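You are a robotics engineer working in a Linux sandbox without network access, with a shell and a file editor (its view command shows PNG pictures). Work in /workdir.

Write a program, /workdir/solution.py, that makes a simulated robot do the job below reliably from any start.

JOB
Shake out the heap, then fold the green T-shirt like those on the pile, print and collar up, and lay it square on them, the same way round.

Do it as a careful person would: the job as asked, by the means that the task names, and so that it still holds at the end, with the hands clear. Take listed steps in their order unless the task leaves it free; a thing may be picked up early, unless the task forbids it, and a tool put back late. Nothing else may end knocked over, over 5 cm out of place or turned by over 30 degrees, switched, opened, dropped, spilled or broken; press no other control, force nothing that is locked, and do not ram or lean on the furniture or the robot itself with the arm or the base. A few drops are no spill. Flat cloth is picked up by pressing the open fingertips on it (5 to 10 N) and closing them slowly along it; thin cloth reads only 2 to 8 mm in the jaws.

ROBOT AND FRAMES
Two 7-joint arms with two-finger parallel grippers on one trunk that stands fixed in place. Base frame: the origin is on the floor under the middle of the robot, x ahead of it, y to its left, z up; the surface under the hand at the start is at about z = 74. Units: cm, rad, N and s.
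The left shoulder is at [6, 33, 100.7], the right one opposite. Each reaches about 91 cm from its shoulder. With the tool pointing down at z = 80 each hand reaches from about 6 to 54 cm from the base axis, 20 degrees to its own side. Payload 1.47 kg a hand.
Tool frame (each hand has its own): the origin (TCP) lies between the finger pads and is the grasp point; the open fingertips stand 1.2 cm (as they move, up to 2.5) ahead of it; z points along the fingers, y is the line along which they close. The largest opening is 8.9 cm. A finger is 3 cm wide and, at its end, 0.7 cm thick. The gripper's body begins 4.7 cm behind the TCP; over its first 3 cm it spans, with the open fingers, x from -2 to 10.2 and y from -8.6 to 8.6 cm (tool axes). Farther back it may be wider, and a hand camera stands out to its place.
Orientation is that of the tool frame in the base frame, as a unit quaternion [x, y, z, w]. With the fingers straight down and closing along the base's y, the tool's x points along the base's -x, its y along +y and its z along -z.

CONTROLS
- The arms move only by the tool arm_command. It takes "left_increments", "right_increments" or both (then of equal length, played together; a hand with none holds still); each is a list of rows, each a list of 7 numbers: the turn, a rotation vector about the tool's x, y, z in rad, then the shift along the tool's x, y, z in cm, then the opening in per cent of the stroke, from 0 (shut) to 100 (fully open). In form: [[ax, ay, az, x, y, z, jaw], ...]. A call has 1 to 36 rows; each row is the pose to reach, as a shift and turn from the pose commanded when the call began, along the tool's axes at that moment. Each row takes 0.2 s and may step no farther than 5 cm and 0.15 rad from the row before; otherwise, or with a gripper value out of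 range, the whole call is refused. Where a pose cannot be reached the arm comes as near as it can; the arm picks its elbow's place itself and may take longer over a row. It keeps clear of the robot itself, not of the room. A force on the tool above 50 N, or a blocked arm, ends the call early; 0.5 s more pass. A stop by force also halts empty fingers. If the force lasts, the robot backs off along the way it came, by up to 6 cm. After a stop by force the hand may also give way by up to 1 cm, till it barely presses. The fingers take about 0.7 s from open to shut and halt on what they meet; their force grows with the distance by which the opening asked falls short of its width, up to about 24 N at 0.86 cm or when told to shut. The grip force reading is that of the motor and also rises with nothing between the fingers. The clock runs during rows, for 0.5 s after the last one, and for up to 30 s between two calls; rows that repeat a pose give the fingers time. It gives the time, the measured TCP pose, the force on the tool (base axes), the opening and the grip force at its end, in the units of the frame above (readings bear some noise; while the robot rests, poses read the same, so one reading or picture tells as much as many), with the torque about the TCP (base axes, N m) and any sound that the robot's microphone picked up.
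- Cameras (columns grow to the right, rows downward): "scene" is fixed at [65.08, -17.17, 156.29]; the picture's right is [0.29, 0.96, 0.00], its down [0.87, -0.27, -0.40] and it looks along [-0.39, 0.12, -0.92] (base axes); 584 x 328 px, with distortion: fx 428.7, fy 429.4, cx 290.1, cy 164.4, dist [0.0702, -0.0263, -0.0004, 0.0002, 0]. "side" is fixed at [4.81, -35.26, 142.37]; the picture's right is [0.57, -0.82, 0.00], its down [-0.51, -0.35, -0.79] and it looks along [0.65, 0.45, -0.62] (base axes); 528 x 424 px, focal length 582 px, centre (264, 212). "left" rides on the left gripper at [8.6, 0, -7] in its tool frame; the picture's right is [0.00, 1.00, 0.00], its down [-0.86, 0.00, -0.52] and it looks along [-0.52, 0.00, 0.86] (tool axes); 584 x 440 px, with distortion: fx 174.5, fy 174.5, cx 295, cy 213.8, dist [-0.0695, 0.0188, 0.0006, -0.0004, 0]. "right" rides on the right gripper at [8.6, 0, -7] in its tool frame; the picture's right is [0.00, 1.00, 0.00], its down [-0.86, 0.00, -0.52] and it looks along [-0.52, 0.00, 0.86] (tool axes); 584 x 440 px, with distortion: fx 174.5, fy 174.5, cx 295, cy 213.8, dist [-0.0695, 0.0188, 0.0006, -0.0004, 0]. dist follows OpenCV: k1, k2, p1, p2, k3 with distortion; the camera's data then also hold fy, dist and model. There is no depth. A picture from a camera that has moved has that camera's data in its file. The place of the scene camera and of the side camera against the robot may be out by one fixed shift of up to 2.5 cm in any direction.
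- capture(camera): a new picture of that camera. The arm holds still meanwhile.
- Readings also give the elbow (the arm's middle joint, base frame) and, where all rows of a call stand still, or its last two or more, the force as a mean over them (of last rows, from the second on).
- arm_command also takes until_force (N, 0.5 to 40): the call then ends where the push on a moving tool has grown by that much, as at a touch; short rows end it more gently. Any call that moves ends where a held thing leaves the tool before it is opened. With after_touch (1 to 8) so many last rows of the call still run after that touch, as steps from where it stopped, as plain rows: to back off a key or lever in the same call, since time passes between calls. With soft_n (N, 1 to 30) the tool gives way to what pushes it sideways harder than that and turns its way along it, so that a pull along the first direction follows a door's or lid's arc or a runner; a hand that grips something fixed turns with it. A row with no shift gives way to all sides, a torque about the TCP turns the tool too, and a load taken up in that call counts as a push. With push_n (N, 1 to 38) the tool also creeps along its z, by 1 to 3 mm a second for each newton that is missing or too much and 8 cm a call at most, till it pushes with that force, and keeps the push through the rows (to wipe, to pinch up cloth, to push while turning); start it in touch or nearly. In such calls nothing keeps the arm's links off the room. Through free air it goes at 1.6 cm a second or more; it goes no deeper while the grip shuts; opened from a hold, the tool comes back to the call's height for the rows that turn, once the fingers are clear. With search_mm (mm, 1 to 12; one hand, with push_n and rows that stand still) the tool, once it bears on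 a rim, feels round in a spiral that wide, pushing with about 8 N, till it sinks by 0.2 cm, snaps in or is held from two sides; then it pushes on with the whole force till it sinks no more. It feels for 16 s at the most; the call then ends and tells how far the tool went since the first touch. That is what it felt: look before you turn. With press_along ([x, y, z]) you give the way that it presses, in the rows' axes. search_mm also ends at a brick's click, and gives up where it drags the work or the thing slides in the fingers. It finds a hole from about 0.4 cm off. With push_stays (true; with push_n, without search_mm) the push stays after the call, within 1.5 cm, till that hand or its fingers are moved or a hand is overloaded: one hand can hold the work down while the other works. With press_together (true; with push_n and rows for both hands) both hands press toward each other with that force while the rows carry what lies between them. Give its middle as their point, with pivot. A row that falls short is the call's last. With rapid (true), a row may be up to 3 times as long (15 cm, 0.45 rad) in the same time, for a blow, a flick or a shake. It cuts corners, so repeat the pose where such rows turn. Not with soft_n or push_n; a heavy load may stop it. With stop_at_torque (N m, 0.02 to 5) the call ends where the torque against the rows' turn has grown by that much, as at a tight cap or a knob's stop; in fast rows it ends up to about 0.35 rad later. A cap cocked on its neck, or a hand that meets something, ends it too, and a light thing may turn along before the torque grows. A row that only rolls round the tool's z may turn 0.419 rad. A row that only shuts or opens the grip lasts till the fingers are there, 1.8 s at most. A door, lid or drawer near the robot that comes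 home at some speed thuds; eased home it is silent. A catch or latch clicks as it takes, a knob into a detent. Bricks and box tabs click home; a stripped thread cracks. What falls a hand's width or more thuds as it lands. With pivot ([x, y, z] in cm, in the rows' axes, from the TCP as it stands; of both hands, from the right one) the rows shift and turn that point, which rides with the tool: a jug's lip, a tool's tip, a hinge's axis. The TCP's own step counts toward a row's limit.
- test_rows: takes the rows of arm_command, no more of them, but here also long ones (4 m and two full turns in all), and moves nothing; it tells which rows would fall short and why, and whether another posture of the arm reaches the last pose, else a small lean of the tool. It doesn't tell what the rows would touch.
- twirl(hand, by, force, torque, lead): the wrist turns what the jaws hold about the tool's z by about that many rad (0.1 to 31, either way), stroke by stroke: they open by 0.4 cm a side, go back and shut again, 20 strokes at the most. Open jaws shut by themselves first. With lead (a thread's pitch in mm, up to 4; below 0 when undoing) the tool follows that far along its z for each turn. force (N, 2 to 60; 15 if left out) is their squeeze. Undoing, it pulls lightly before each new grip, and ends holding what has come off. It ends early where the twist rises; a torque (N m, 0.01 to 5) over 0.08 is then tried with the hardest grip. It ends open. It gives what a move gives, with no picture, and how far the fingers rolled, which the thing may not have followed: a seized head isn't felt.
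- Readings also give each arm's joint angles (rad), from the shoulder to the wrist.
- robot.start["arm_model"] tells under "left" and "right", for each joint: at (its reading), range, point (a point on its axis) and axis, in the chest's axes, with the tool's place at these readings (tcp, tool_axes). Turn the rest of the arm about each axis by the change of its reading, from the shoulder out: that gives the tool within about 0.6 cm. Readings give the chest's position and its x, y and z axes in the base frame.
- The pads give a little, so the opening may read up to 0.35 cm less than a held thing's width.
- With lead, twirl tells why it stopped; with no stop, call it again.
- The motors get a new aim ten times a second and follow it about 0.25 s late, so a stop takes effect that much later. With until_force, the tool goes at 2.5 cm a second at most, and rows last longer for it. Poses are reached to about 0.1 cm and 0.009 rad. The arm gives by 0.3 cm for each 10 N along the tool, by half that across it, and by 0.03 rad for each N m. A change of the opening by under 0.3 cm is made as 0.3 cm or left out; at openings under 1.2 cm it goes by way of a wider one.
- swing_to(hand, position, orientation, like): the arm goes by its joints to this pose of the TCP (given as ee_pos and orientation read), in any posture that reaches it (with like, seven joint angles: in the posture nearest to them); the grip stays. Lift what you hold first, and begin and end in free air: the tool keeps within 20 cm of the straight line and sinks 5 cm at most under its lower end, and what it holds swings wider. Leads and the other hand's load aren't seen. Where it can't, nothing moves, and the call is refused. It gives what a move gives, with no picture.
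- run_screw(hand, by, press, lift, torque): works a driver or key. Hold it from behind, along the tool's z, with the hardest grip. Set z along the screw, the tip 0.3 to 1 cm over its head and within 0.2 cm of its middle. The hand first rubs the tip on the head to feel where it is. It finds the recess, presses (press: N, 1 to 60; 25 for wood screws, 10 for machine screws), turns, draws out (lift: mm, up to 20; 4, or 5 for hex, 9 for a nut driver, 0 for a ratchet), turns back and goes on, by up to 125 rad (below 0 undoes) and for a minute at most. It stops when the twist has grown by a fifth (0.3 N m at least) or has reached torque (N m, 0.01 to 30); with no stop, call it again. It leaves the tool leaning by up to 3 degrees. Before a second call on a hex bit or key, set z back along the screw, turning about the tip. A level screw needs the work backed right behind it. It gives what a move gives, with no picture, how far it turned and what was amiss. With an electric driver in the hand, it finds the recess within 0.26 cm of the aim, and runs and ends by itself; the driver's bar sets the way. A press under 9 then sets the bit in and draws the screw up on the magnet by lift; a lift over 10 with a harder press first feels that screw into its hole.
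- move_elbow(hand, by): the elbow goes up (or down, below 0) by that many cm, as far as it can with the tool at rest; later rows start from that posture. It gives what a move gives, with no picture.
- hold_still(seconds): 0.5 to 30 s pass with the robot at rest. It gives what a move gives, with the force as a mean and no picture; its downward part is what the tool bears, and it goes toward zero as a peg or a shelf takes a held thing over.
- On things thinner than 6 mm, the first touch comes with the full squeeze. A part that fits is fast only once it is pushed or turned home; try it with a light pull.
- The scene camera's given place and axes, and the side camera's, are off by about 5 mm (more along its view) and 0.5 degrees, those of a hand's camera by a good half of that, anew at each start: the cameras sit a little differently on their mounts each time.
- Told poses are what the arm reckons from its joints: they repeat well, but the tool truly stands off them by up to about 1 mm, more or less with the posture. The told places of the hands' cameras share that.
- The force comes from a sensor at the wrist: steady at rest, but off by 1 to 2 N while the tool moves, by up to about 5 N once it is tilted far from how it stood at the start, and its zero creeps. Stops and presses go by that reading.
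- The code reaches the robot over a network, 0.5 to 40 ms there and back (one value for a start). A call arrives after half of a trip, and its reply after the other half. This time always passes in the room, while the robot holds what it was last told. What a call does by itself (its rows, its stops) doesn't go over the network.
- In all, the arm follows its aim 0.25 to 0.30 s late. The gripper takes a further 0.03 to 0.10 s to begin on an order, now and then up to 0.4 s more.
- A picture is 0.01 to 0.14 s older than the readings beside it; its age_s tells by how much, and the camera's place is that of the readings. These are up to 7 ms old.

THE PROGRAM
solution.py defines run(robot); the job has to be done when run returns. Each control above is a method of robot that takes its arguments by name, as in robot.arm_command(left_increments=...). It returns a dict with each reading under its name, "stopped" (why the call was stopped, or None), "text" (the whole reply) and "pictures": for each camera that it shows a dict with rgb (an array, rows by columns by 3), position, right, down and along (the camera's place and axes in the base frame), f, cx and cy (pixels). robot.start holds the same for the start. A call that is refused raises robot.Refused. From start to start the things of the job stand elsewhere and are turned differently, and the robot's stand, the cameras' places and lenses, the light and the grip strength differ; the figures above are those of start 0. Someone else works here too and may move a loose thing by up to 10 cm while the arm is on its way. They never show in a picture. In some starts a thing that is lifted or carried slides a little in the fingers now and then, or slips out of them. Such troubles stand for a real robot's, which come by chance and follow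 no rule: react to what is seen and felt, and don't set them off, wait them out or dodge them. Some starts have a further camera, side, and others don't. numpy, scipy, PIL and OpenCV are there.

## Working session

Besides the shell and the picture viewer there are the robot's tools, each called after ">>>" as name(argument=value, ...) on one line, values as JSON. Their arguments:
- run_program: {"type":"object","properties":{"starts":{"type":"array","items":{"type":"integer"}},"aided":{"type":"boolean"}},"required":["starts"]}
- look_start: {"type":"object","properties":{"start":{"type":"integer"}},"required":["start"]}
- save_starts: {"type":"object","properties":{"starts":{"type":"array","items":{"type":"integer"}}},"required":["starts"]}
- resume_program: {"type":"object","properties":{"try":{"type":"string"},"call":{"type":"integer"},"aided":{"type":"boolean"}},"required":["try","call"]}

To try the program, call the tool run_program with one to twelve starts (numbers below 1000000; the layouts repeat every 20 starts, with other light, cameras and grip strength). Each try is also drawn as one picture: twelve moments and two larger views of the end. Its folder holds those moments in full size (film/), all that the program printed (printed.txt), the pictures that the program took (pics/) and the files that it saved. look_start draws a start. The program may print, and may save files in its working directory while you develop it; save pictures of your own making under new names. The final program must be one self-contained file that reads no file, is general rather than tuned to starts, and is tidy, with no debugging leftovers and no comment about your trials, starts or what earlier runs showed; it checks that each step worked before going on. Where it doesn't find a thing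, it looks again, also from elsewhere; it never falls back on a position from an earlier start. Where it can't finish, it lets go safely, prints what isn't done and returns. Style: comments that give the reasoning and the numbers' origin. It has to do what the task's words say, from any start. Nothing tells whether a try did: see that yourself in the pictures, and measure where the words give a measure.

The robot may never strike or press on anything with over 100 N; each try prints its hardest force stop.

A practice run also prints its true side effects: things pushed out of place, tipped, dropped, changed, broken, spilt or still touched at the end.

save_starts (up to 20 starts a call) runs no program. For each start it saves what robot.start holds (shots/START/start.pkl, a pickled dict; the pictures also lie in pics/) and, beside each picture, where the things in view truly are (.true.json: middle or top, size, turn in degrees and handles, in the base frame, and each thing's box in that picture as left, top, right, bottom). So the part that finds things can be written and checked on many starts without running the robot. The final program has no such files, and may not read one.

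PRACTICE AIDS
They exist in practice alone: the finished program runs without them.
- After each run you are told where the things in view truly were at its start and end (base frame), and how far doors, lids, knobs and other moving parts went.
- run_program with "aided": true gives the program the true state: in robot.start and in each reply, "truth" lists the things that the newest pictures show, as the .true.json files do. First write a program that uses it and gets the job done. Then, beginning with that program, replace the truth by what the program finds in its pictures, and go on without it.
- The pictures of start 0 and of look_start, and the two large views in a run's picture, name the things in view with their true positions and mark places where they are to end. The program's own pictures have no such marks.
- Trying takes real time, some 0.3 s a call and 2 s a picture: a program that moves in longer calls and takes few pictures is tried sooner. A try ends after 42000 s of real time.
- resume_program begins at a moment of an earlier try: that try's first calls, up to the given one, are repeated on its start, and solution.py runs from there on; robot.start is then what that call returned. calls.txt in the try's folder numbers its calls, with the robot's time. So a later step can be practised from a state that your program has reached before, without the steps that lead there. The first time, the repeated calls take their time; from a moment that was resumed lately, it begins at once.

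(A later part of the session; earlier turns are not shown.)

```bash
cd /workdir/dev; wc -l src/*.py; cat src/a_head.py src/b_arms.py
```

```text
   65 src/a_head.py
  217 src/b_arms.py
  252 src/c_sight.py
  520 src/d_job.py
 1054 total
"""Shake out a crumpled T-shirt, fold it like those on the pile and lay it on them.

Gravity does most of the work:
 1. One hand lifts the heap by a lobe that sticks out (a sleeve); the other takes the
    lowest tip, which is then the opposite corner of the hem.
 2. Laid down by this diagonal, the shirt shows its other sleeve. Laid down by both
    sleeves, it shows both corners of the hem.
 3. Held by these it is shaken out and drawn flat on the table, print up.
 4. Pinched across its middle and lifted, it hangs double; drawn down again, the hem
    half goes under.
 5. Pinched along one side fold and lifted, it is laid on the pile in a zigzag, so
    that both sides and their sleeves go under as well.
Everything is found with the two hand cameras. Lengths are in cm, angles in degrees.
"""
import re

import cv2
import numpy as np
from scipy import ndimage
from scipy.optimize import minimize
from scipy.spatial.transform import Rotation

HANDS = ('left', 'right')
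SIDE = {'left': 1, 'right': -1}
OTHER = {'left': 'right', 'right': 'left'}
UP = np.array([0, 0, 1.0])
OPEN = 8.9            # the jaws' full stroke

TABLE = 74.0          # height of the top, from the task
NEAR_EDGE = 23.0      # its edge toward the robot
RIGHT_LIMIT = -46.5   # the tray of bottles stands beyond y = -51; a hand needs 4.5 beside it

# Measures from pictures of the shirt lying flat and of those on the pile.
HALF_BODY = 23.5      # middle line to side seam
DIAGONAL = 73.6       # sleeve tip to the opposite corner of the hem
PILE_LENGTH = 35.5    # a shirt on the pile, collar tips to fold
HALF_PILE = 13.9      # half its width
PILE_TOP = 77.1       # height of its print
CROSS_FOLD = 37.0     # where to fold for that length: fold and drooping collar take up the rest
PACKET_TOP = 80.3     # height of the print of a shirt laid loosely on the pile
PACKET_PRESSED = 78.8     # the same under fingers that press with about 5 N


class Trouble(Exception):
    """A step did not have the result that the next one needs."""


def way(angle):
    """Level unit vector at this angle from the base's x."""
    return np.array([np.cos(np.radians(angle)), np.sin(np.radians(angle))])


def heading(vector):
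    return float(np.degrees(np.arctan2(vector[1], vector[0])))


def unit(vector):
    return np.asarray(vector, float) / np.linalg.norm(vector)


def nearest(angle, reference, period=360):
    """The equivalent of angle that lies closest to reference."""
    return (angle - reference + period / 2) % period - period / 2 + reference


# ---------------------------------------------------------------- arms

FINGERS_DOWN = Rotation.from_quat([0, 1, 0, 0])


def at(place=(), z=None, yaw=None, lean=None, jaw=None):
    """A hand's aim: x, y, z, yaw, lean toward x and y, opening. What is left out stays.

    At yaw 0 the fingers close along y and the camera is on the robot's side.
    """
    aim = np.full(7, np.nan)
    aim[:len(place)] = place
    for index, value in ((2, z), (3, yaw), (slice(4, 6), lean), (6, jaw)):
        if value is not None:
            aim[index] = value
    return aim


def both(**aim):
    return {hand: at(**aim) for hand in HANDS}


def abreast(middle, facing, span, z, yaws=(90, -90), **leg):
    """Both hands side by side, span apart, across the direction facing."""
    return dict({hand: at(np.add(middle, way(facing + 90) * SIDE[hand] * span / 2), z,
                          facing + yaw, (0, 0)) for hand, yaw in zip(HANDS, yaws)}, **leg)


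def shoulder(hand):
    return np.array([6, 33 * SIDE[hand], 100.7])


def stretch(hand, place, fingers):
    """Distance from the shoulder to the wrist joint; the arm is straight at about 63.

    From the arm model: the joint lies 24.7 behind the TCP and 7.6 off the tool's axis.
    """
    wrist = place - shoulder(hand) - 24.7 * fingers
    along = np.sum(wrist * fingers, axis=-1)
    return np.hypot(along, np.linalg.norm(wrist - along[..., None] * fingers, axis=-1) - 7.6)


def tilt(lean):
    """The rotation that swings hanging fingers toward lean."""
    lean = np.radians(lean)
    return Rotation.from_rotvec(np.stack([lean[..., 1], -lean[..., 0], 0 * lean[..., 0]], -1))


def orientation(hand, aim):
    """The tool's rotation; it leans further from the shoulder where the reach needs that."""
    outward = unit((aim[:3] - shoulder(hand))[:2])
    tilts = tilt(aim[4:6] + np.arange(0, 125, 0.5)[:, None] * outward)
    need = stretch(hand, aim[:3], tilts.apply([0, 0, -1]))
    least = int(np.argmax(need <= max(62.5, need.min() + 0.7)))
    return tilts[least] * Rotation.from_euler('z', aim[3], degrees=True) * FINGERS_DOWN


def pinch_aim(hand, place, yaw, level, opening):
    """The aim that sets both open fingertips on a surface of this level around place.

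    For reach the hand leans only about the closing line, which keeps both tips level.
    """
    outward = way(yaw) * np.sign(way(yaw) @ (place - shoulder(hand)[:2]))
    leans = np.arange(46)[:, None] * outward
    need = stretch(hand, np.r_[place, level + 2.5], tilt(leans).apply([0, 0, -1]))
    lean = leans[int(np.argmax(need <= max(62, need.min())))]
    aim = at(place, level + 2.5, yaw, lean, opening)
    across, _, fingers = orientation(hand, aim).as_matrix().T
    # The tips swing on an arc: their distance from the TCP was felt on the table.
    tips = fingers * np.interp(opening, [0, 3, 5, 7, OPEN], [2.47, 2.54, 2.35, 1.9, 1.24])
    # A leaning finger, 3 wide, touches with its lower corner.
    corner = -across * np.clip(6 * across[2], -1, 1) * 1.5
    aim[:2] -= (tips + corner / 2)[:2]
    aim[2] = level - tips[2] + 1.5 * abs(across[2])
    return aim


class Arms:
    """Moves the hands to absolute aims, by way of the robot's relative rows."""

    def __init__(self, robot):
        self.robot = robot
        self.last = robot.start
        self.aim = {hand: np.zeros(7) for hand in HANDS}
        for hand in HANDS:
            shut = self.last[hand + '_grip_force'] > 8
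            self.aim[hand][6] = 0 if shut else self.width(hand)
            self.settle(hand)

    def pose(self, hand):
        return (np.array(self.last[hand + '_ee_pos'], float),
                Rotation.from_quat(self.last[hand + '_orientation']))

    def place(self, hand):
        return self.aim[hand][:3].copy()

    def width(self, hand):
        return self.last[hand + '_grip_width']

    def holds(self, hand):
        """Cloth reads 0.2 to 0.8 in the shut jaws, nothing 0, and a shirt of the pile over 2."""
        return self.aim[hand][6] == 0 and 0.08 < self.width(hand) < 1.6

    def holding(self):
        return [hand for hand in HANDS if self.holds(hand)]

    def check_hold(self, *hands):
        for hand in hands:
            if not self.holds(hand):
                raise Trouble(f'the {hand} hand has lost the shirt')

    def settle(self, hand):
        """Take the measured pose as the aim."""
        place, rotation = self.pose(hand)
        fingers = rotation.apply([0, 0, 1])
        lean = way(heading(fingers)) * np.degrees(np.arccos(min(1, -fingers[2])))
        yaw = (tilt(lean).inv() * rotation * FINGERS_DOWN.inv()).as_rotvec(degrees=True)[2]
        self.aim[hand][:6] = [*place, nearest(yaw, self.aim[hand][3]), *lean]

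    def track(self, legs, step, turn):
        """Cut the legs into rows of {hand: (aim, rotation)}, at most step and turn (rad) apart."""
        hands = [hand for hand in HANDS if any(hand in leg for leg in legs)]
        now, rows = {hand: self.aim[hand] for hand in hands}, []
        for leg in legs:
            goal = {hand: leg.get(hand, at()) for hand in hands}
            goal = {hand: np.where(np.isnan(aim), now[hand], aim) for hand, aim in goal.items()}
            for count in range(leg.get('rows', 1), 200):
                part = np.arange(count + 1)[:, None] / count
                if leg.get('ease'):
                    part = 0.3 * part + 0.7 * part ** 2 * (3 - 2 * part)
                aims = {hand: now[hand] + part * (goal[hand] - now[hand]) for hand in hands}
                steps = np.vstack([np.diff(each, axis=0) for each in aims.values()])
                if (np.linalg.norm(steps[:, :3], axis=1).max() > leg.get('step', step) + 1e-6
                        or np.abs(steps[:, 3]).max() > np.degrees(turn)):
                    continue
                turns = {hand: [orientation(hand, aim) for aim in aims[hand]] for hand in hands}
                if all((a.inv() * b).magnitude() <= turn
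                       for each in turns.values() for a, b in zip(each, each[1:])):
                    break
            rows += [{hand: (aims[hand][i], turns[hand][i]) for hand in hands}
                     for i in range(1, count + 1)]
            now = goal
        return rows

    def move(self, *legs, step=10, push=None):
        """Go through the legs: dicts of an aim for each hand, and rows, step or ease."""
        options = {'push_n': push} if push else {'rapid': True}
        track = self.track(legs, step, 0.14 if push else 0.37)
        while track:
            # Calls stay short, so that a slip is noticed before the shirt is carried far.
            part = track[:int(np.ceil(len(track) / np.ceil(len(track) / 16)))]
            rows = {}
            for hand in part[0]:
                place, rotation = self.pose(hand)
                rows[hand + '_increments'] = [
                    [*(rotation.inv() * turn).as_rotvec().tolist(),
                     *rotation.inv().apply(aim[:3] - place).tolist(),
                     float(np.clip(aim[6] / OPEN * 100, 0, 100))]
                    for aim, turn in (row[hand] for row in part)]
            self.last = self.robot.arm_command(**rows, **options)
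            short = re.search(r'out of reach.*?row (\d+)', self.last['text'])
            done = min(int(short.group(1)), len(part)) if short else len(part)
            miss = 0
            for hand, (aim, _) in part[done - 1].items():
                self.aim[hand] = aim.copy()
                miss = max(miss, np.linalg.norm(self.pose(hand)[0] - aim[:3]))
                if push:
                    self.aim[hand][:3] = self.pose(hand)[0]
            if self.last['stopped'] or (short and miss > 2.5):
                for hand, (aim, _) in part[0].items():
                    self.aim[hand][3] = (self.aim[hand][3] + aim[3]) / 2
                    self.settle(hand)
                # Open fingers that were pressed on cloth are told to have lost it as they rise.
                if 'left the tool' in (self.last['stopped'] or '') and all(
                        aim[6] > 0 for aim in self.aim.values()):
                    return self.move(legs[-1], step=step)
                raise Trouble(self.last['stopped'] or 'a hand fell short of its aim')
            track = track[done:]

    def shut(self, hands, push=None):
        """Shut the fingers slowly; with push, they first get 0.6 s to bear on the cloth.

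        Rows that change only the opening each wait for the fingers; a wiggle of
        0.7 degrees makes them plain rows of 0.2 s.
        """
        still = {hand: at() for hand in hands}
        closing = [{hand: at(yaw=self.aim[hand][3] + 0.7 * (i % 2),
                             jaw=self.aim[hand][6] * (1 - i / 4)) for hand in hands}
                   for i in range(1, 5)]
        self.move(*[still] * (3 if push else 0), *closing, push=push)
        if any(self.width(hand) > 1 for hand in hands):     # the gripper was slow to begin
            self.move(dict(still, rows=2))

    def release(self, hands, away=(0, 0), opening=3.5, height=12):
        """Open a little, so that the fingers do not spread the cloth, and draw them out."""
        def leg(shift, up, **more):
            return dict({hand: at(self.place(hand) + [*shift, up], jaw=opening)
                         for hand in hands}, **more)
        self.move(leg((0, 0), 0.3, rows=2), leg(away, 3, rows=2), leg(away, height))

    def untwist(self, hand):
        """Bring a twisted arm back to elbow up and wrist straight, which has most range."""
        joints = self.last[hand + '_joint angles']
        if abs(joints[2]) < 0.6 and abs(joints[4]) < 1.2:
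            return
        aim = self.aim[hand]
        bearing = heading(aim[:2] - shoulder(hand)[:2])
        like = [np.radians(-SIDE[hand] * bearing), -0.2, 0, 1.7, 0, 1.6,
                np.radians(SIDE[hand] * (aim[3] - bearing) - 180)]
        try:
            self.last = self.robot.swing_to(
                hand=hand, position=aim[:3].tolist(), like=[float(q) for q in like],
                orientation=orientation(hand, aim).as_quat().tolist())
        except self.robot.Refused:
            pass    # the arm still works as it is, with less range
```

```bash
cd /workdir/dev; cat src/c_sight.py
```

```text
# ---------------------------------------------------------------- sight

CELLS = 4                             # per cm, in a plan of the table
CORNER = np.array([20.0, -56.0])      # a plan covers the top from here to (96, 50)
GRID = np.stack(np.meshgrid(np.arange(76 * CELLS), np.arange(106 * CELLS), indexing='ij'),
                -1) / CELLS + CORNER


def sample(layer, places):
    """Values of a plan's layer at these places on the table."""
    cells = np.moveaxis((np.asarray(places) - CORNER) * CELLS, -1, 0)
    return ndimage.map_coordinates(layer, cells, output=float, order=1)


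def largest(mask):
    labels, count = ndimage.label(mask)
    return labels == 1 + np.argmax(np.bincount(labels.ravel())[1:]) if count else mask


def area(layer):
    return layer.sum() / CELLS ** 2


def shrink(mask, by):
    return ndimage.distance_transform_edt(mask) > by * CELLS


class Frame:
    """Where a shirt lies: the point between its collar tips, and the way its collar faces."""

    def __init__(self, x, y, facing):
        self.origin, self.facing = np.array([x, y]), facing

    def point(self, down, left):
        """The place so far toward the hem, and so far to the left when facing like the collar."""
        return (self.origin - np.multiply.outer(down, way(self.facing))
                + np.multiply.outer(left, way(self.facing + 90)))

    def measure(self, places):
        """The inverse of point."""
        offset = np.asarray(places) - self.origin
        return -offset @ way(self.facing), offset @ way(self.facing + 90)


class Picture:
    """A hand camera's picture, its geometry, and which of its pixels are green cloth."""

    def __init__(self, data, cast=None):
        self.eye = np.array(data['position'], float)
        self.axes = np.array([data['right'], data['down'], data['along']], float)
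        self.focal = np.array([data['f'], data.get('fy', data['f'])])
        self.centre = np.array([data['cx'], data['cy']])
        self.dist = np.array(data.get('dist', [0] * 5), float)
        # The offset of 4 keeps the grain of dark pixels out of the colour ratios.
        rgb = cv2.GaussianBlur(data['rgb'].astype(np.float32), (0, 0), 0.7) + 4
        self.red = rgb[..., 0]
        ratios = np.log(rgb[..., 1:2] / rgb[..., ::2])
        # The hand's own fingers and body fill a wedge at the picture's foot.
        rows, columns = np.indices(self.red.shape)
        self.clear = rows < 226 + 0.75 * np.maximum(np.abs(columns - self.centre[0]) - 115, 0)
        if cast is None:      # the grey table shows this camera's colour cast
            table = self.flatten(np.dstack([ratios, self.clear]), TABLE)[20:280, 40:380]
            table = table[table[..., 2] > 0.99, :2]
            cast = np.median(table[table[:, 0] < np.percentile(table[:, 0], 10) + 0.15], axis=0)
        self.cast = cast
        # Against the table, the cloth's log(green/red) is up by 0.3 to 0.4 and its
        # log(green/blue) by 0.15; half of the first is the edge.
        over_red, over_blue = np.moveaxis(ratios - cast, -1, 0)
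        self.green = (over_red > 0.16) & (over_blue > 0.03)

    def pixels(self, points):
        """Where these points show; those far outside the lens's field go off the picture."""
        x, y, depth = np.moveaxis((points - self.eye) @ self.axes.T, -1, 0)
        x, y = x / np.maximum(depth, 0.1), y / np.maximum(depth, 0.1)
        k1, k2, p1, p2, k3 = self.dist
        r2 = np.minimum(x * x + y * y, 1e3)
        gain = 1 + r2 * (k1 + r2 * (k2 + r2 * k3))
        seen = np.stack([x * gain + 2 * p1 * x * y + p2 * (r2 + 2 * x * x),
                         y * gain + 2 * p2 * x * y + p1 * (r2 + 2 * y * y)], -1)
        return np.where(r2[..., None] < 6.5, seen * self.focal + self.centre, -1e3)

    def rays(self, pixels):
        level = ((pixels - self.centre) / self.focal).reshape(-1, 1, 2)
        level = cv2.undistortPoints(level, np.eye(3), self.dist).reshape(-1, 2)
        rays = np.c_[level, np.ones(len(level))] @ self.axes
        return rays / np.linalg.norm(rays, axis=1, keepdims=True)

    def flatten(self, image, level):
        """The image laid onto the plane at this level, as a plan."""
        pixels = self.pixels(np.dstack([GRID, np.full(GRID.shape[:2], level)]))
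        return cv2.remap(image.astype(np.float32), pixels.astype(np.float32), None,
                         cv2.INTER_LINEAR)

    def shows_pile(self, pile, places):
        """Whether the lines of sight to these points pass through the pile.

        The box is 1.5 wider than a folded shirt all round and 2 more at the collar,
        as the lower shirt lies a little off.
        """
        hit = np.zeros(places.shape[:-1], bool)
        drop = np.minimum(places[..., 2:] - self.eye[2], -1e-6)
        for level in np.linspace(TABLE, PILE_TOP + 0.4, 5):
            down, left = pile.measure(
                self.eye[:2] + (places[..., :2] - self.eye[:2]) * (level - self.eye[2]) / drop)
            hit |= (down > -3.5) & (down < PILE_LENGTH + 1.5) & (np.abs(left) < HALF_PILE + 1.5)
        return hit

    def lowest_ray(self, pile):
        """The line of sight to the lowest tip of the hanging shirt, seen from its side."""
        rows, columns = np.nonzero(ndimage.binary_opening(self.green))
        if len(rows) < 300:
            raise Trouble('the hanging shirt is not in view')
        rays = self.rays(np.c_[columns, rows])
        free = ~self.shows_pile(pile, self.eye + rays)
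        mask = np.zeros_like(self.green)
        mask[rows[free], columns[free]] = True
        rays = rays[largest(mask)[rows, columns]]
        if len(rays) < 300:
            raise Trouble('the hanging shirt is not in view')
        return unit(rays[rays[:, 2] < rays[:, 2].min() + 0.012].mean(axis=0))


def print_pattern():
    """Points (down, left) around the print, and how much ink they carry, less the mean.

    Measured on the pile: a hop cone above one bold and one faint line of text.
    """
    down, left = np.meshgrid(np.arange(12.5, 33.5, 0.25), np.arange(-10, 10.1, 0.25), indexing='ij')
    cone = np.interp(down, [15.2, 16.7, 16.9, 20, 23, 26.1], [2.2, 2.3, 3.5, 3.6, 2, 0.3], -1, -1)
    ink = (np.abs(left) < cone) + (np.abs(left) < 7.8) * (
        1.0 * (np.abs(down - 28.7) < 1.5) + 0.5 * (np.abs(down - 31.75) < 0.95))
    ink = ndimage.gaussian_filter(ink, 1.6)[::2, ::2].ravel()
    return down[::2, ::2].ravel(), left[::2, ::2].ravel(), unit(ink - ink.mean())


PRINT = print_pattern()
PRINT_MIDDLE = 24.5       # collar tips to the centre of the ink


class Plan:
    """The table from above, put together from pictures: where cloth lies, and ink.

    With pile, what the pile hides counts as unseen. A tall heap looks larger than it
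    is from any one side, so with tall only what all pictures show as cloth counts.
    """

    def __init__(self, pictures, level, pile=None, tall=False):
        points = np.dstack([GRID, np.full(GRID.shape[:2], level)])
        greens, inks, weights = [], [], []
        for picture in pictures:
            green, red, clear = np.moveaxis(picture.flatten(
                np.dstack([picture.green, picture.red, picture.clear]), level), -1, 0)
            seen = clear > 0.99
            if pile is not None:
                seen &= ~picture.shows_pile(pile, points)
            cloth = seen & (green > 0.5)
            # Ink is three to four times as red as the cloth; lit creases reach 1.6.
            shade = np.median(red[cloth]) if cloth.any() else 255
            greens.append(green)
            inks.append(np.clip((red / shade - 1.5) / 1.7, 0, 1))
            weights.append(seen / np.sum((points - picture.eye) ** 2, axis=-1) ** 2)
        greens, weights = np.array(greens), np.array(weights)
        self.seen = weights.sum(axis=0) > 0
        share = weights / (weights.sum(axis=0) + 1e-30)
        green = np.where(share > 0, greens, 1).min(axis=0) if tall else (share * greens).sum(axis=0)
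        self.cloth = ndimage.binary_fill_holes(ndimage.binary_opening(self.seen & (green > 0.5)))
        self.pale = (share * inks).sum(axis=0)
        self.ink = self.pale * shrink(self.cloth, 0.6)
        self.shirt = largest(self.cloth)
        self.anywhere = ((share > 0) & (greens > 0.5)).any(axis=0)
        self.radius = 6 if tall else 10     # so far around a tip the cloth lies low

    def find_print(self, near=None):
        """The frame of the shirt whose print shows best, or None; near limits the search."""
        density = ndimage.gaussian_filter(self.ink, 5 * CELLS)
        if near is not None:
            density *= np.linalg.norm(GRID - near.point(PRINT_MIDDLE, 0), axis=-1) < 13
        middle = GRID.reshape(-1, 2)[np.argmax(density)]

        def frame(fit):
            return Frame(*(fit[:2] + way(fit[2]) * PRINT_MIDDLE), fit[2])

        def misfit(fit):
            ink = sample(self.ink, frame(fit).point(*PRINT[:2]))
            return -(ink @ PRINT[2]) / (np.linalg.norm(ink - ink.mean()) + 1e-6)

        turns = np.arange(-180, 180, 8) if near is None else near.facing + np.arange(-32, 33, 8)
        guess = min((np.r_[middle + way(turn) * shift, turn] for turn in turns
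                     for shift in (-1.5, 0, 1.5)), key=misfit)
        best = minimize(misfit, guess, method='Nelder-Mead', options={
            'initial_simplex': guess + np.vstack([np.zeros(3), np.diag([1, 1, 5])]), 'xatol': 0.02})
        self.match = -best.fun
        return frame(best.x) if self.match > 0.75 else None    # a flat print gives over 0.9

    def farthest(self, direction, among=True):
        """The shirt's outermost point in this direction."""
        places = GRID[self.shirt & among]
        if len(places) == 0:
            raise Trouble('the shirt is not where it was laid')
        reach = places @ unit(direction)
        return places[reach > reach.max() - 0.4].mean(axis=0)

    def edge(self, start, direction, limit):
        """How far the shirt goes on from start, or None where its end is not seen."""
        steps = np.arange(0, limit, 0.1)
        places = start + steps[:, None] * direction
        end = int(np.argmax(sample(self.shirt, places) < 0.5))
        beyond = places[end] + 0.5 * direction
        return steps[end] if end and sample(self.seen, [beyond])[0] > 0.99 else None

    def lobes(self):
        """Tips that stick out of the shirt's bulk, with their inward direction, best first."""
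        if area(self.shirt) < 100:
            return []
        # What is tall shows larger, so this centre lies under the bulk.
        moments = cv2.moments(cv2.convexHull(GRID[largest(self.anywhere)].astype(np.float32)))
        centre = np.array([moments['m10'], moments['m01']]) / moments['m00']
        places, found = GRID[self.shirt], []
        reach = np.linalg.norm(places - centre, axis=1)
        while len(found) < 8 and reach.max() > 0:
            tip = places[np.argmax(reach)]
            near = np.linalg.norm(places - tip, axis=1) < 8
            tip = places[near & (reach > reach.max() - 0.4)].mean(axis=0)
            found.append((tip, unit(places[near].mean(axis=0) - tip + 1e-6)))
            reach[near] = 0
        return found

    def shift_in(self, closer, place):
        """How far the outline around place lies off in a closer plan; None if it has changed."""
        near = closer.seen & self.seen & (np.linalg.norm(GRID - place, axis=-1) < self.radius)
        places, now = GRID[near][::3], closer.cloth[near][::3]
        if len(places) < 100:
            return np.zeros(2)
        shifts = np.mgrid[-2.5:2.6:0.25, -2.5:2.6:0.25].reshape(2, -1).T
        known = sample(self.seen, places - shifts[:, None])
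        wrong = np.abs(sample(self.cloth, places - shifts[:, None]) - now) * known
        wrong = wrong.sum(axis=1) / known.sum(axis=1)
        # Along a straight edge any shift fits, so the smaller one is preferred.
        best = np.argmin(wrong + 0.004 * np.sum(shifts ** 2, axis=1))
        return shifts[best] if wrong[best] < 0.12 else None

    def follow(self, closer, place):
        """A place that was found by the outline, as the closer plan has it."""
        shift = self.shift_in(closer, place)
        return None if shift is None else place + shift

    def confirm(self, closer, place):
        """A place that was found by the print, if the closer plan shows the shirt unmoved."""
        shift = self.shift_in(closer, place)
        return None if shift is None or np.linalg.norm(shift) > 1.8 else place
```

```bash
cd /workdir/dev; cat -n src/d_job.py | sed -n 1,270p
```

```text
     1	# ---------------------------------------------------------------- the job
     2	
     3	class Job:
     4	    def __init__(self, robot):
     5	        self.robot = robot
     6	        self.arms = Arms(robot)
     7	        self.casts = {}         # each camera's colour cast, from its first picture
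     8	        self.pile = None
     9	        self.on_pile = False    # whether the shirt has been put on the pile
    10	        self.strict = True      # whether there is time left to redo a poor fold
    11	
    12	    # ------------------------------------------------------------ looking
    13	
    14	    def picture(self, hand):
    15	        picture = Picture(self.robot.capture(camera=hand)['pictures'][hand], self.casts.get(hand))
    16	        self.casts[hand] = picture.cast
    17	        return picture
    18	
    19	    def track_pile(self, picture):
    20	        """The pile may be moved at any time, so it is found anew wherever it shows."""
    21	        self.pile = Plan([picture], PILE_TOP).find_print(self.pile) or self.pile
    22	
    23	    def look(self, hands=HANDS, x=38, y=-12):
    24	        """Pictures from 50 above the table, the hands 40 apart around (x, y).
    25	
    26	        The yaws keep the last joints off their stops and overlap the two views.
    27	        """
    28	        yaws = {'left': 10, 'right': -35}
    29	        self.arms.move({hand: at((x, y + 20 * SIDE[hand]), 120, yaws[hand], (8, 0), OPEN)
    30	                        for hand in hands}, step=12)
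    31	        for hand in hands:
    32	            self.arms.untwist(hand)
    33	        pictures = [self.picture(hand) for hand in hands]
    34	        if hands[0] == 'left':
    35	            self.track_pile(pictures[0])
    36	        return pictures
    37	
    38	    def survey(self, hands=HANDS, level=TABLE + 0.4):
    39	        pictures = self.look(hands)
    40	        return Plan(pictures, level, self.pile)
    41	
    42	    def find_pile(self):
    43	        for x, y in ((38, -12), (38, 4), (54, 0), (46, -24)):
    44	            self.look(x=x, y=y)
    45	            if self.pile:
    46	                return
    47	        raise Trouble('the pile was not found')
    48	
    49	    def middle_line(self):
    50	        """The y on which to lay the shirt: its body beside the pile, its sleeve off the tray."""
    51	        edge = self.pile.point([0, PILE_LENGTH], -HALF_PILE)[:, 1].min()
    52	        return float(np.clip(edge - HALF_BODY - 6, -18, -12))
    53	
    54	    def off_pile(self, place, margin):
    55	        """The nearest place that is at least margin from the pile."""
    56	        down, left = self.pile.measure(place)
    57	        beside = HALF_PILE + margin + left
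    58	        beyond = PILE_LENGTH / 2 + margin - abs(down - PILE_LENGTH / 2)
    59	        if min(beside, beyond) <= 0:
    60	            return place
    61	        if beside < beyond:
    62	            return self.pile.point(down, left - beside)
    63	        return self.pile.point(down + np.sign(down - PILE_LENGTH / 2) * beyond, left)
    64	
    65	    # ------------------------------------------------------------ taking hold
    66	
    67	    def pinch(self, targets, level=TABLE + 0.2, opening=5, hover=9, correct=None):
    68	        """Pinch up the cloth at {hand: (place, yaw)}. Returns the places, None if it failed.
    69	
    70	        correct(closer plan, place) gives a better place from a picture taken above it,
    71	        or None if the shirt has moved.
    72	        """
    73	        arms = self.arms
    74	
    75	        def above(height):
    76	            return {hand: pinch_aim(hand, place, yaw, level + height, opening)
    77	                    for hand, (place, yaw) in targets.items()}
    78	
    79	        arms.move(above(hover), step=12)
    80	        if correct:
    81	            for hand, (place, yaw) in list(targets.items()):
    82	                place = correct(Plan([self.picture(hand)], level + 0.2, self.pile), place)
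    83	                if place is None:
    84	                    return None
    85	                # The fingers are 3 wide and must come down on neither the pile nor the tray.
    86	                x, y = self.off_pile(place, 3.5)
    87	                targets[hand] = (np.array([x, max(y, RIGHT_LIMIT)]), yaw)
    88	        arms.move(dict(above(2), rows=2), above(0.6))
    89	        arms.shut(list(targets), push=7)    # the task asks for 5 to 10 N
    90	        if all(arms.holds(hand) for hand in targets):
    91	            return {hand: place for hand, (place, _) in targets.items()}
    92	        arms.release(list(targets))
    93	        return None
    94	
    95	    def pinch_tip(self, plan, hand, tip, inward, **how):
    96	        """One finger beyond a tip and one on the cloth, so that the very tip is held."""
    97	        yaw = nearest(heading(inward) - 90, 105 * SIDE[hand], 180)
    98	        return self.pinch({hand: (tip + 2.1 * inward, yaw)}, correct=plan.follow, **how)
    99	
   100	    def take_lobe(self):
   101	        """Pinch the part that sticks out of the heap furthest; returns the hand that has it."""
   102	        for attempt in range(6):
   103	            plan = Plan(self.look(), TABLE + 1, self.pile, tall=True)
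   104	            x, y = 59, (-24, 4)[attempt % 2]       # where to look if nothing shows from there
   105	            if plan.shirt.any():
   106	                x, y = GRID[plan.shirt].mean(axis=0)
   107	            # Seen from both its sides, the heap's height does not widen it.
   108	            pictures = self.look(x=np.clip(x + 9, 38, 68), y=np.clip(y, -24, 4))
   109	            plan = Plan(pictures, TABLE + 1, self.pile, tall=True)
   110	            choices = [(hand, tip, inward) for tip, inward in plan.lobes() for hand in HANDS
   111	                       if np.linalg.norm(tip - shoulder(hand)[:2]) < 76      # in reach
   112	                       and tip[0] > NEAR_EDGE + 2 and tip[1] > RIGHT_LIMIT - 2
   113	                       and np.allclose(self.off_pile(tip, 4), tip)]
   114	            if not choices:
   115	                continue
   116	            hand, tip, inward = choices[attempt // 3 * 2 % len(choices)]
   117	            self.arms.move({OTHER[hand]: at((38, -12 - 24 * SIDE[hand]), 120)}, step=12)
   118	            if self.pinch_tip(plan, hand, tip, inward, level=TABLE + 0.8, hover=15):
   119	                return hand
   120	        raise Trouble('the heap could not be found or pinched')
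   121	
   122	    def take_back(self):
   123	        """Pinch the shirt off the pile, in the middle, where the fingers meet no edge of that."""
   124	        for down in (18, 12, 24):
   125	            if self.pinch({'left': (self.pile.point(down, 0), 90)}, level=PACKET_PRESSED):
   126	                self.on_pile = False
   127	                return 'left'
   128	        self.on_pile = False
   129	        raise Trouble('the shirt could not be taken off the pile')
   130	
   131	    def take_lowest(self, holder):
   132	        """Hang the shirt from holder and take its lowest tip. Returns the span between them.
   133	
   134	        The other hand comes from the side, nearly level, with its camera below it: the
   135	        tip then shows against the room, and the fingers close across the cloth.
   136	        """
   137	        arms, taker, side = self.arms, OTHER[holder], SIDE[holder]
   138	        top = np.array([50, -4 + 10 * side, 165])      # the arm's full reach
   139	        bearing = 100 * side
   140	        ahead = np.r_[way(bearing) * np.sin(np.radians(75)), -np.cos(np.radians(75))]
   141	        aside = np.r_[way(bearing - 90 * side), 0]
   142	
   143	        def facing(tip, back, out=0.0):
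   144	            return {taker: at(tip - back * ahead + out * aside, None, bearing - 360 * side,
   145	                              way(bearing) * 75, OPEN)}
   146	
   147	        def sight():
   148	            picture = self.picture(taker)
   149	            return picture.eye, picture.lowest_ray(self.pile)
   150	
   151	        if arms.place(holder)[2] < 100:
   152	            arms.move({holder: at(z=104), taker: at(yaw=-110 * side)})
   153	        arms.move({holder: at(top, None, 90 * side, (0, 0)), 'ease': True,
   154	                   **facing(np.r_[top[:2], 84], 27, 7)}, {holder: at(), 'rows': 3}, step=12)
   155	        for _ in range(3):
   156	            arms.check_hold(holder)
   157	            # A first line of sight, cut with the upright plane under the holding hand.
   158	            eye, ray = sight()
   159	            tip = eye + ray * ((top - eye)[:2] @ way(bearing)) / (ray[:2] @ way(bearing))
   160	            for back, out in ((15, -5), (9, 3)):       # closer ones, each cut with the one before
   161	                tip[2] = max(tip[2], 80.5)
   162	                arms.move(dict(facing(tip + 1.6 * UP, back, out), rows=3))
   163	                (old_eye, old_ray), (eye, ray) = (eye, ray), sight()
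   164	                depth = np.linalg.lstsq(np.c_[ray, -old_ray], old_eye - eye, rcond=None)[0][0]
   165	                expected = (tip - eye) @ ray
   166	                tip = eye + ray * np.clip(depth, expected - back / 2, expected + back / 2)
   167	            # 1.6 above the tip it fills the 3 wide fingers; the camera must clear the table.
   168	            arms.move(dict(facing(np.r_[tip[:2], max(tip[2] + 1.6, 84)], -0.3), rows=3))
   169	            arms.shut([taker])
   170	            if arms.holds(taker):
   171	                return min(np.linalg.norm(tip - top), DIAGONAL + 4)
   172	            arms.move({taker: at(jaw=OPEN), 'rows': 2}, dict(facing(tip + 2 * UP, 25, 7), rows=6))
   173	        raise Trouble('the lowest tip of the shirt could not be taken')
   174	
   175	    # ------------------------------------------------------------ spreading
   176	
   177	    def lay_diagonal(self, holder, at_corner):
   178	        """Lay the shirt down by its diagonal; returns the hand that stays on, and both ends.
   179	
   180	        The lowest point is always an end of a diagonal, so if the first hold was not at a
   181	        corner, the second is, and the hands change roles.
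   182	        """
   183	        arms, middle = self.arms, np.array([40, -10.0])
   184	        for changes in range(3):
   185	            span, taker, side = self.take_lowest(holder), OTHER[holder], SIDE[holder]
   186	            yaws = (90, -270) if holder == 'left' else (270, -90)
   187	            # Its own weight stretches the hanging shirt by 3; it is carried without that.
   188	            arms.move({holder: at((46, -4 + 26 * side), 146),
   189	                       taker: at((46, -4 - 10 * side), 104, lean=way(100 * side) * 55)},
   190	                      abreast(middle, 10, span - 3, 122, yaws), dict(both(), rows=2))
   191	            arms.check_hold(*HANDS)
   192	            if changes == 2 or span > DIAGONAL - 6 and (at_corner or changes):
   193	                break
   194	            arms.move({holder: at(jaw=OPEN), 'rows': 3})
   195	            holder = taker
   196	        # Drawn 10 degrees to the left, the trailing part stays off the pile.
   197	        end = abreast(middle + 35 * way(10), 10, span - 3, 80, yaws)
   198	        end['left'][2] = 83     # this hand ends over the pile
   199	        arms.move(abreast(middle + 8 * way(10), 10, span - 3, 113, yaws), end, step=7)
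   200	        arms.check_hold(*HANDS)
   201	        ends = {hand: arms.place(hand)[:2] for hand in HANDS}
   202	        arms.release([taker], opening=4)
   203	        return holder, ends
   204	
   205	    def take_trailing(self, ends):
   206	        """Pinch the sleeve that trails behind the diagonal; returns the hand, or None.
   207	
   208	        20 behind that line the outline is 15 in from the end with the hem's corner, but
   209	        only 5 from the end with the other sleeve.
   210	        """
   211	        arms = self.arms
   212	        leftward = unit(ends['left'] - ends['right'])
   213	        backward = way(heading(leftward) + 90)
   214	        along, behind = (GRID - ends['right']) @ leftward, (GRID - ends['right']) @ backward
   215	        for _ in range(4):
   216	            holding = arms.holding()
   217	            plan = self.survey([hand for hand in HANDS if hand not in holding])
   218	            if area(plan.shirt & (behind > 26)) < 80:       # an open shirt has 300 there
   219	                return None
   220	            band = plan.shirt & (np.abs(behind - 20) < 2)
   221	            sleeve_end = 'right' if (along[band] < 11).any() else 'left'
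   222	            outward = unit(backward - SIDE[sleeve_end] * leftward)
   223	            chest = (np.abs(along - 36 - 5 * SIDE[sleeve_end]) < 12) & (np.abs(behind - 13) < 8)
   224	            # Each hand must get its own side's sleeve; if the back is up, they are swapped.
   225	            taker = OTHER[sleeve_end] if area(plan.pale * chest) > 10 else sleeve_end
   226	            if holding and (holding != [sleeve_end] or taker == sleeve_end):
   227	                arms.release(holding, opening=4)
   228	            elif self.pinch_tip(plan, taker, plan.farthest(outward, behind > 24), -outward):
   229	                return taker
   230	        return None
   231	
   232	    def take_sleeves(self, holder, at_corner):
   233	        """From one hand's hold, get a sleeve tip into each hand, the print facing ahead."""
   234	        for _ in range(3):
   235	            holder, ends = self.lay_diagonal(holder, at_corner)
   236	            taker = self.take_trailing(ends)
   237	            if taker and self.arms.holds(OTHER[taker]):
   238	                return
   239	            holder, at_corner = taker or holder, True
   240	            if not self.arms.holds(holder):
   241	                break
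   242	        raise Trouble('the sleeves were not found')
   243	
   244	    def lay_by_sleeves(self):
   245	        """With the tips 56 apart (they span 71) the body hangs straight and lands hem first.
   246	
   247	        The hem touches down while moving ahead, so that it trails and is not turned under.
   248	        """
   249	        arms, y = self.arms, max(self.middle_line(), -16)
   250	
   251	        def hold(x, z, **leg):
   252	            return abreast((x, y), 0, 56, z, **leg)
   253	
   254	        arms.move(both(z=91), hold(46, 132), hold(26, 138, ease=True, rows=5),
   255	                  hold(26, 138, rows=2))
   256	        arms.check_hold(*HANDS)
   257	        arms.move(hold(28, 130), hold(44, 121), hold(80, 80), step=7)
   258	        arms.check_hold(*HANDS)
   259	        arms.release(HANDS)
   260	
   261	    def take_hem(self):
   262	        """Pinch both corners of the hem, which lies toward the robot; returns their distance."""
   263	        for _ in range(3):
   264	            plan = self.survey()
   265	            near = GRID[..., 0] < plan.farthest((-1, 0))[0] + 20
   266	            left, right = (plan.farthest((-1, SIDE[hand]), near) for hand in HANDS)
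   267	            width, facing = np.linalg.norm(left - right), heading(left - right) - 90
   268	            hem = np.linspace(left, right, 12)[1:-1]
   269	            if not (abs(width - 2 * HALF_BODY) < 8
   270	                    and sample(plan.shirt, hem + 4 * way(facing)).mean() > 0.85
```

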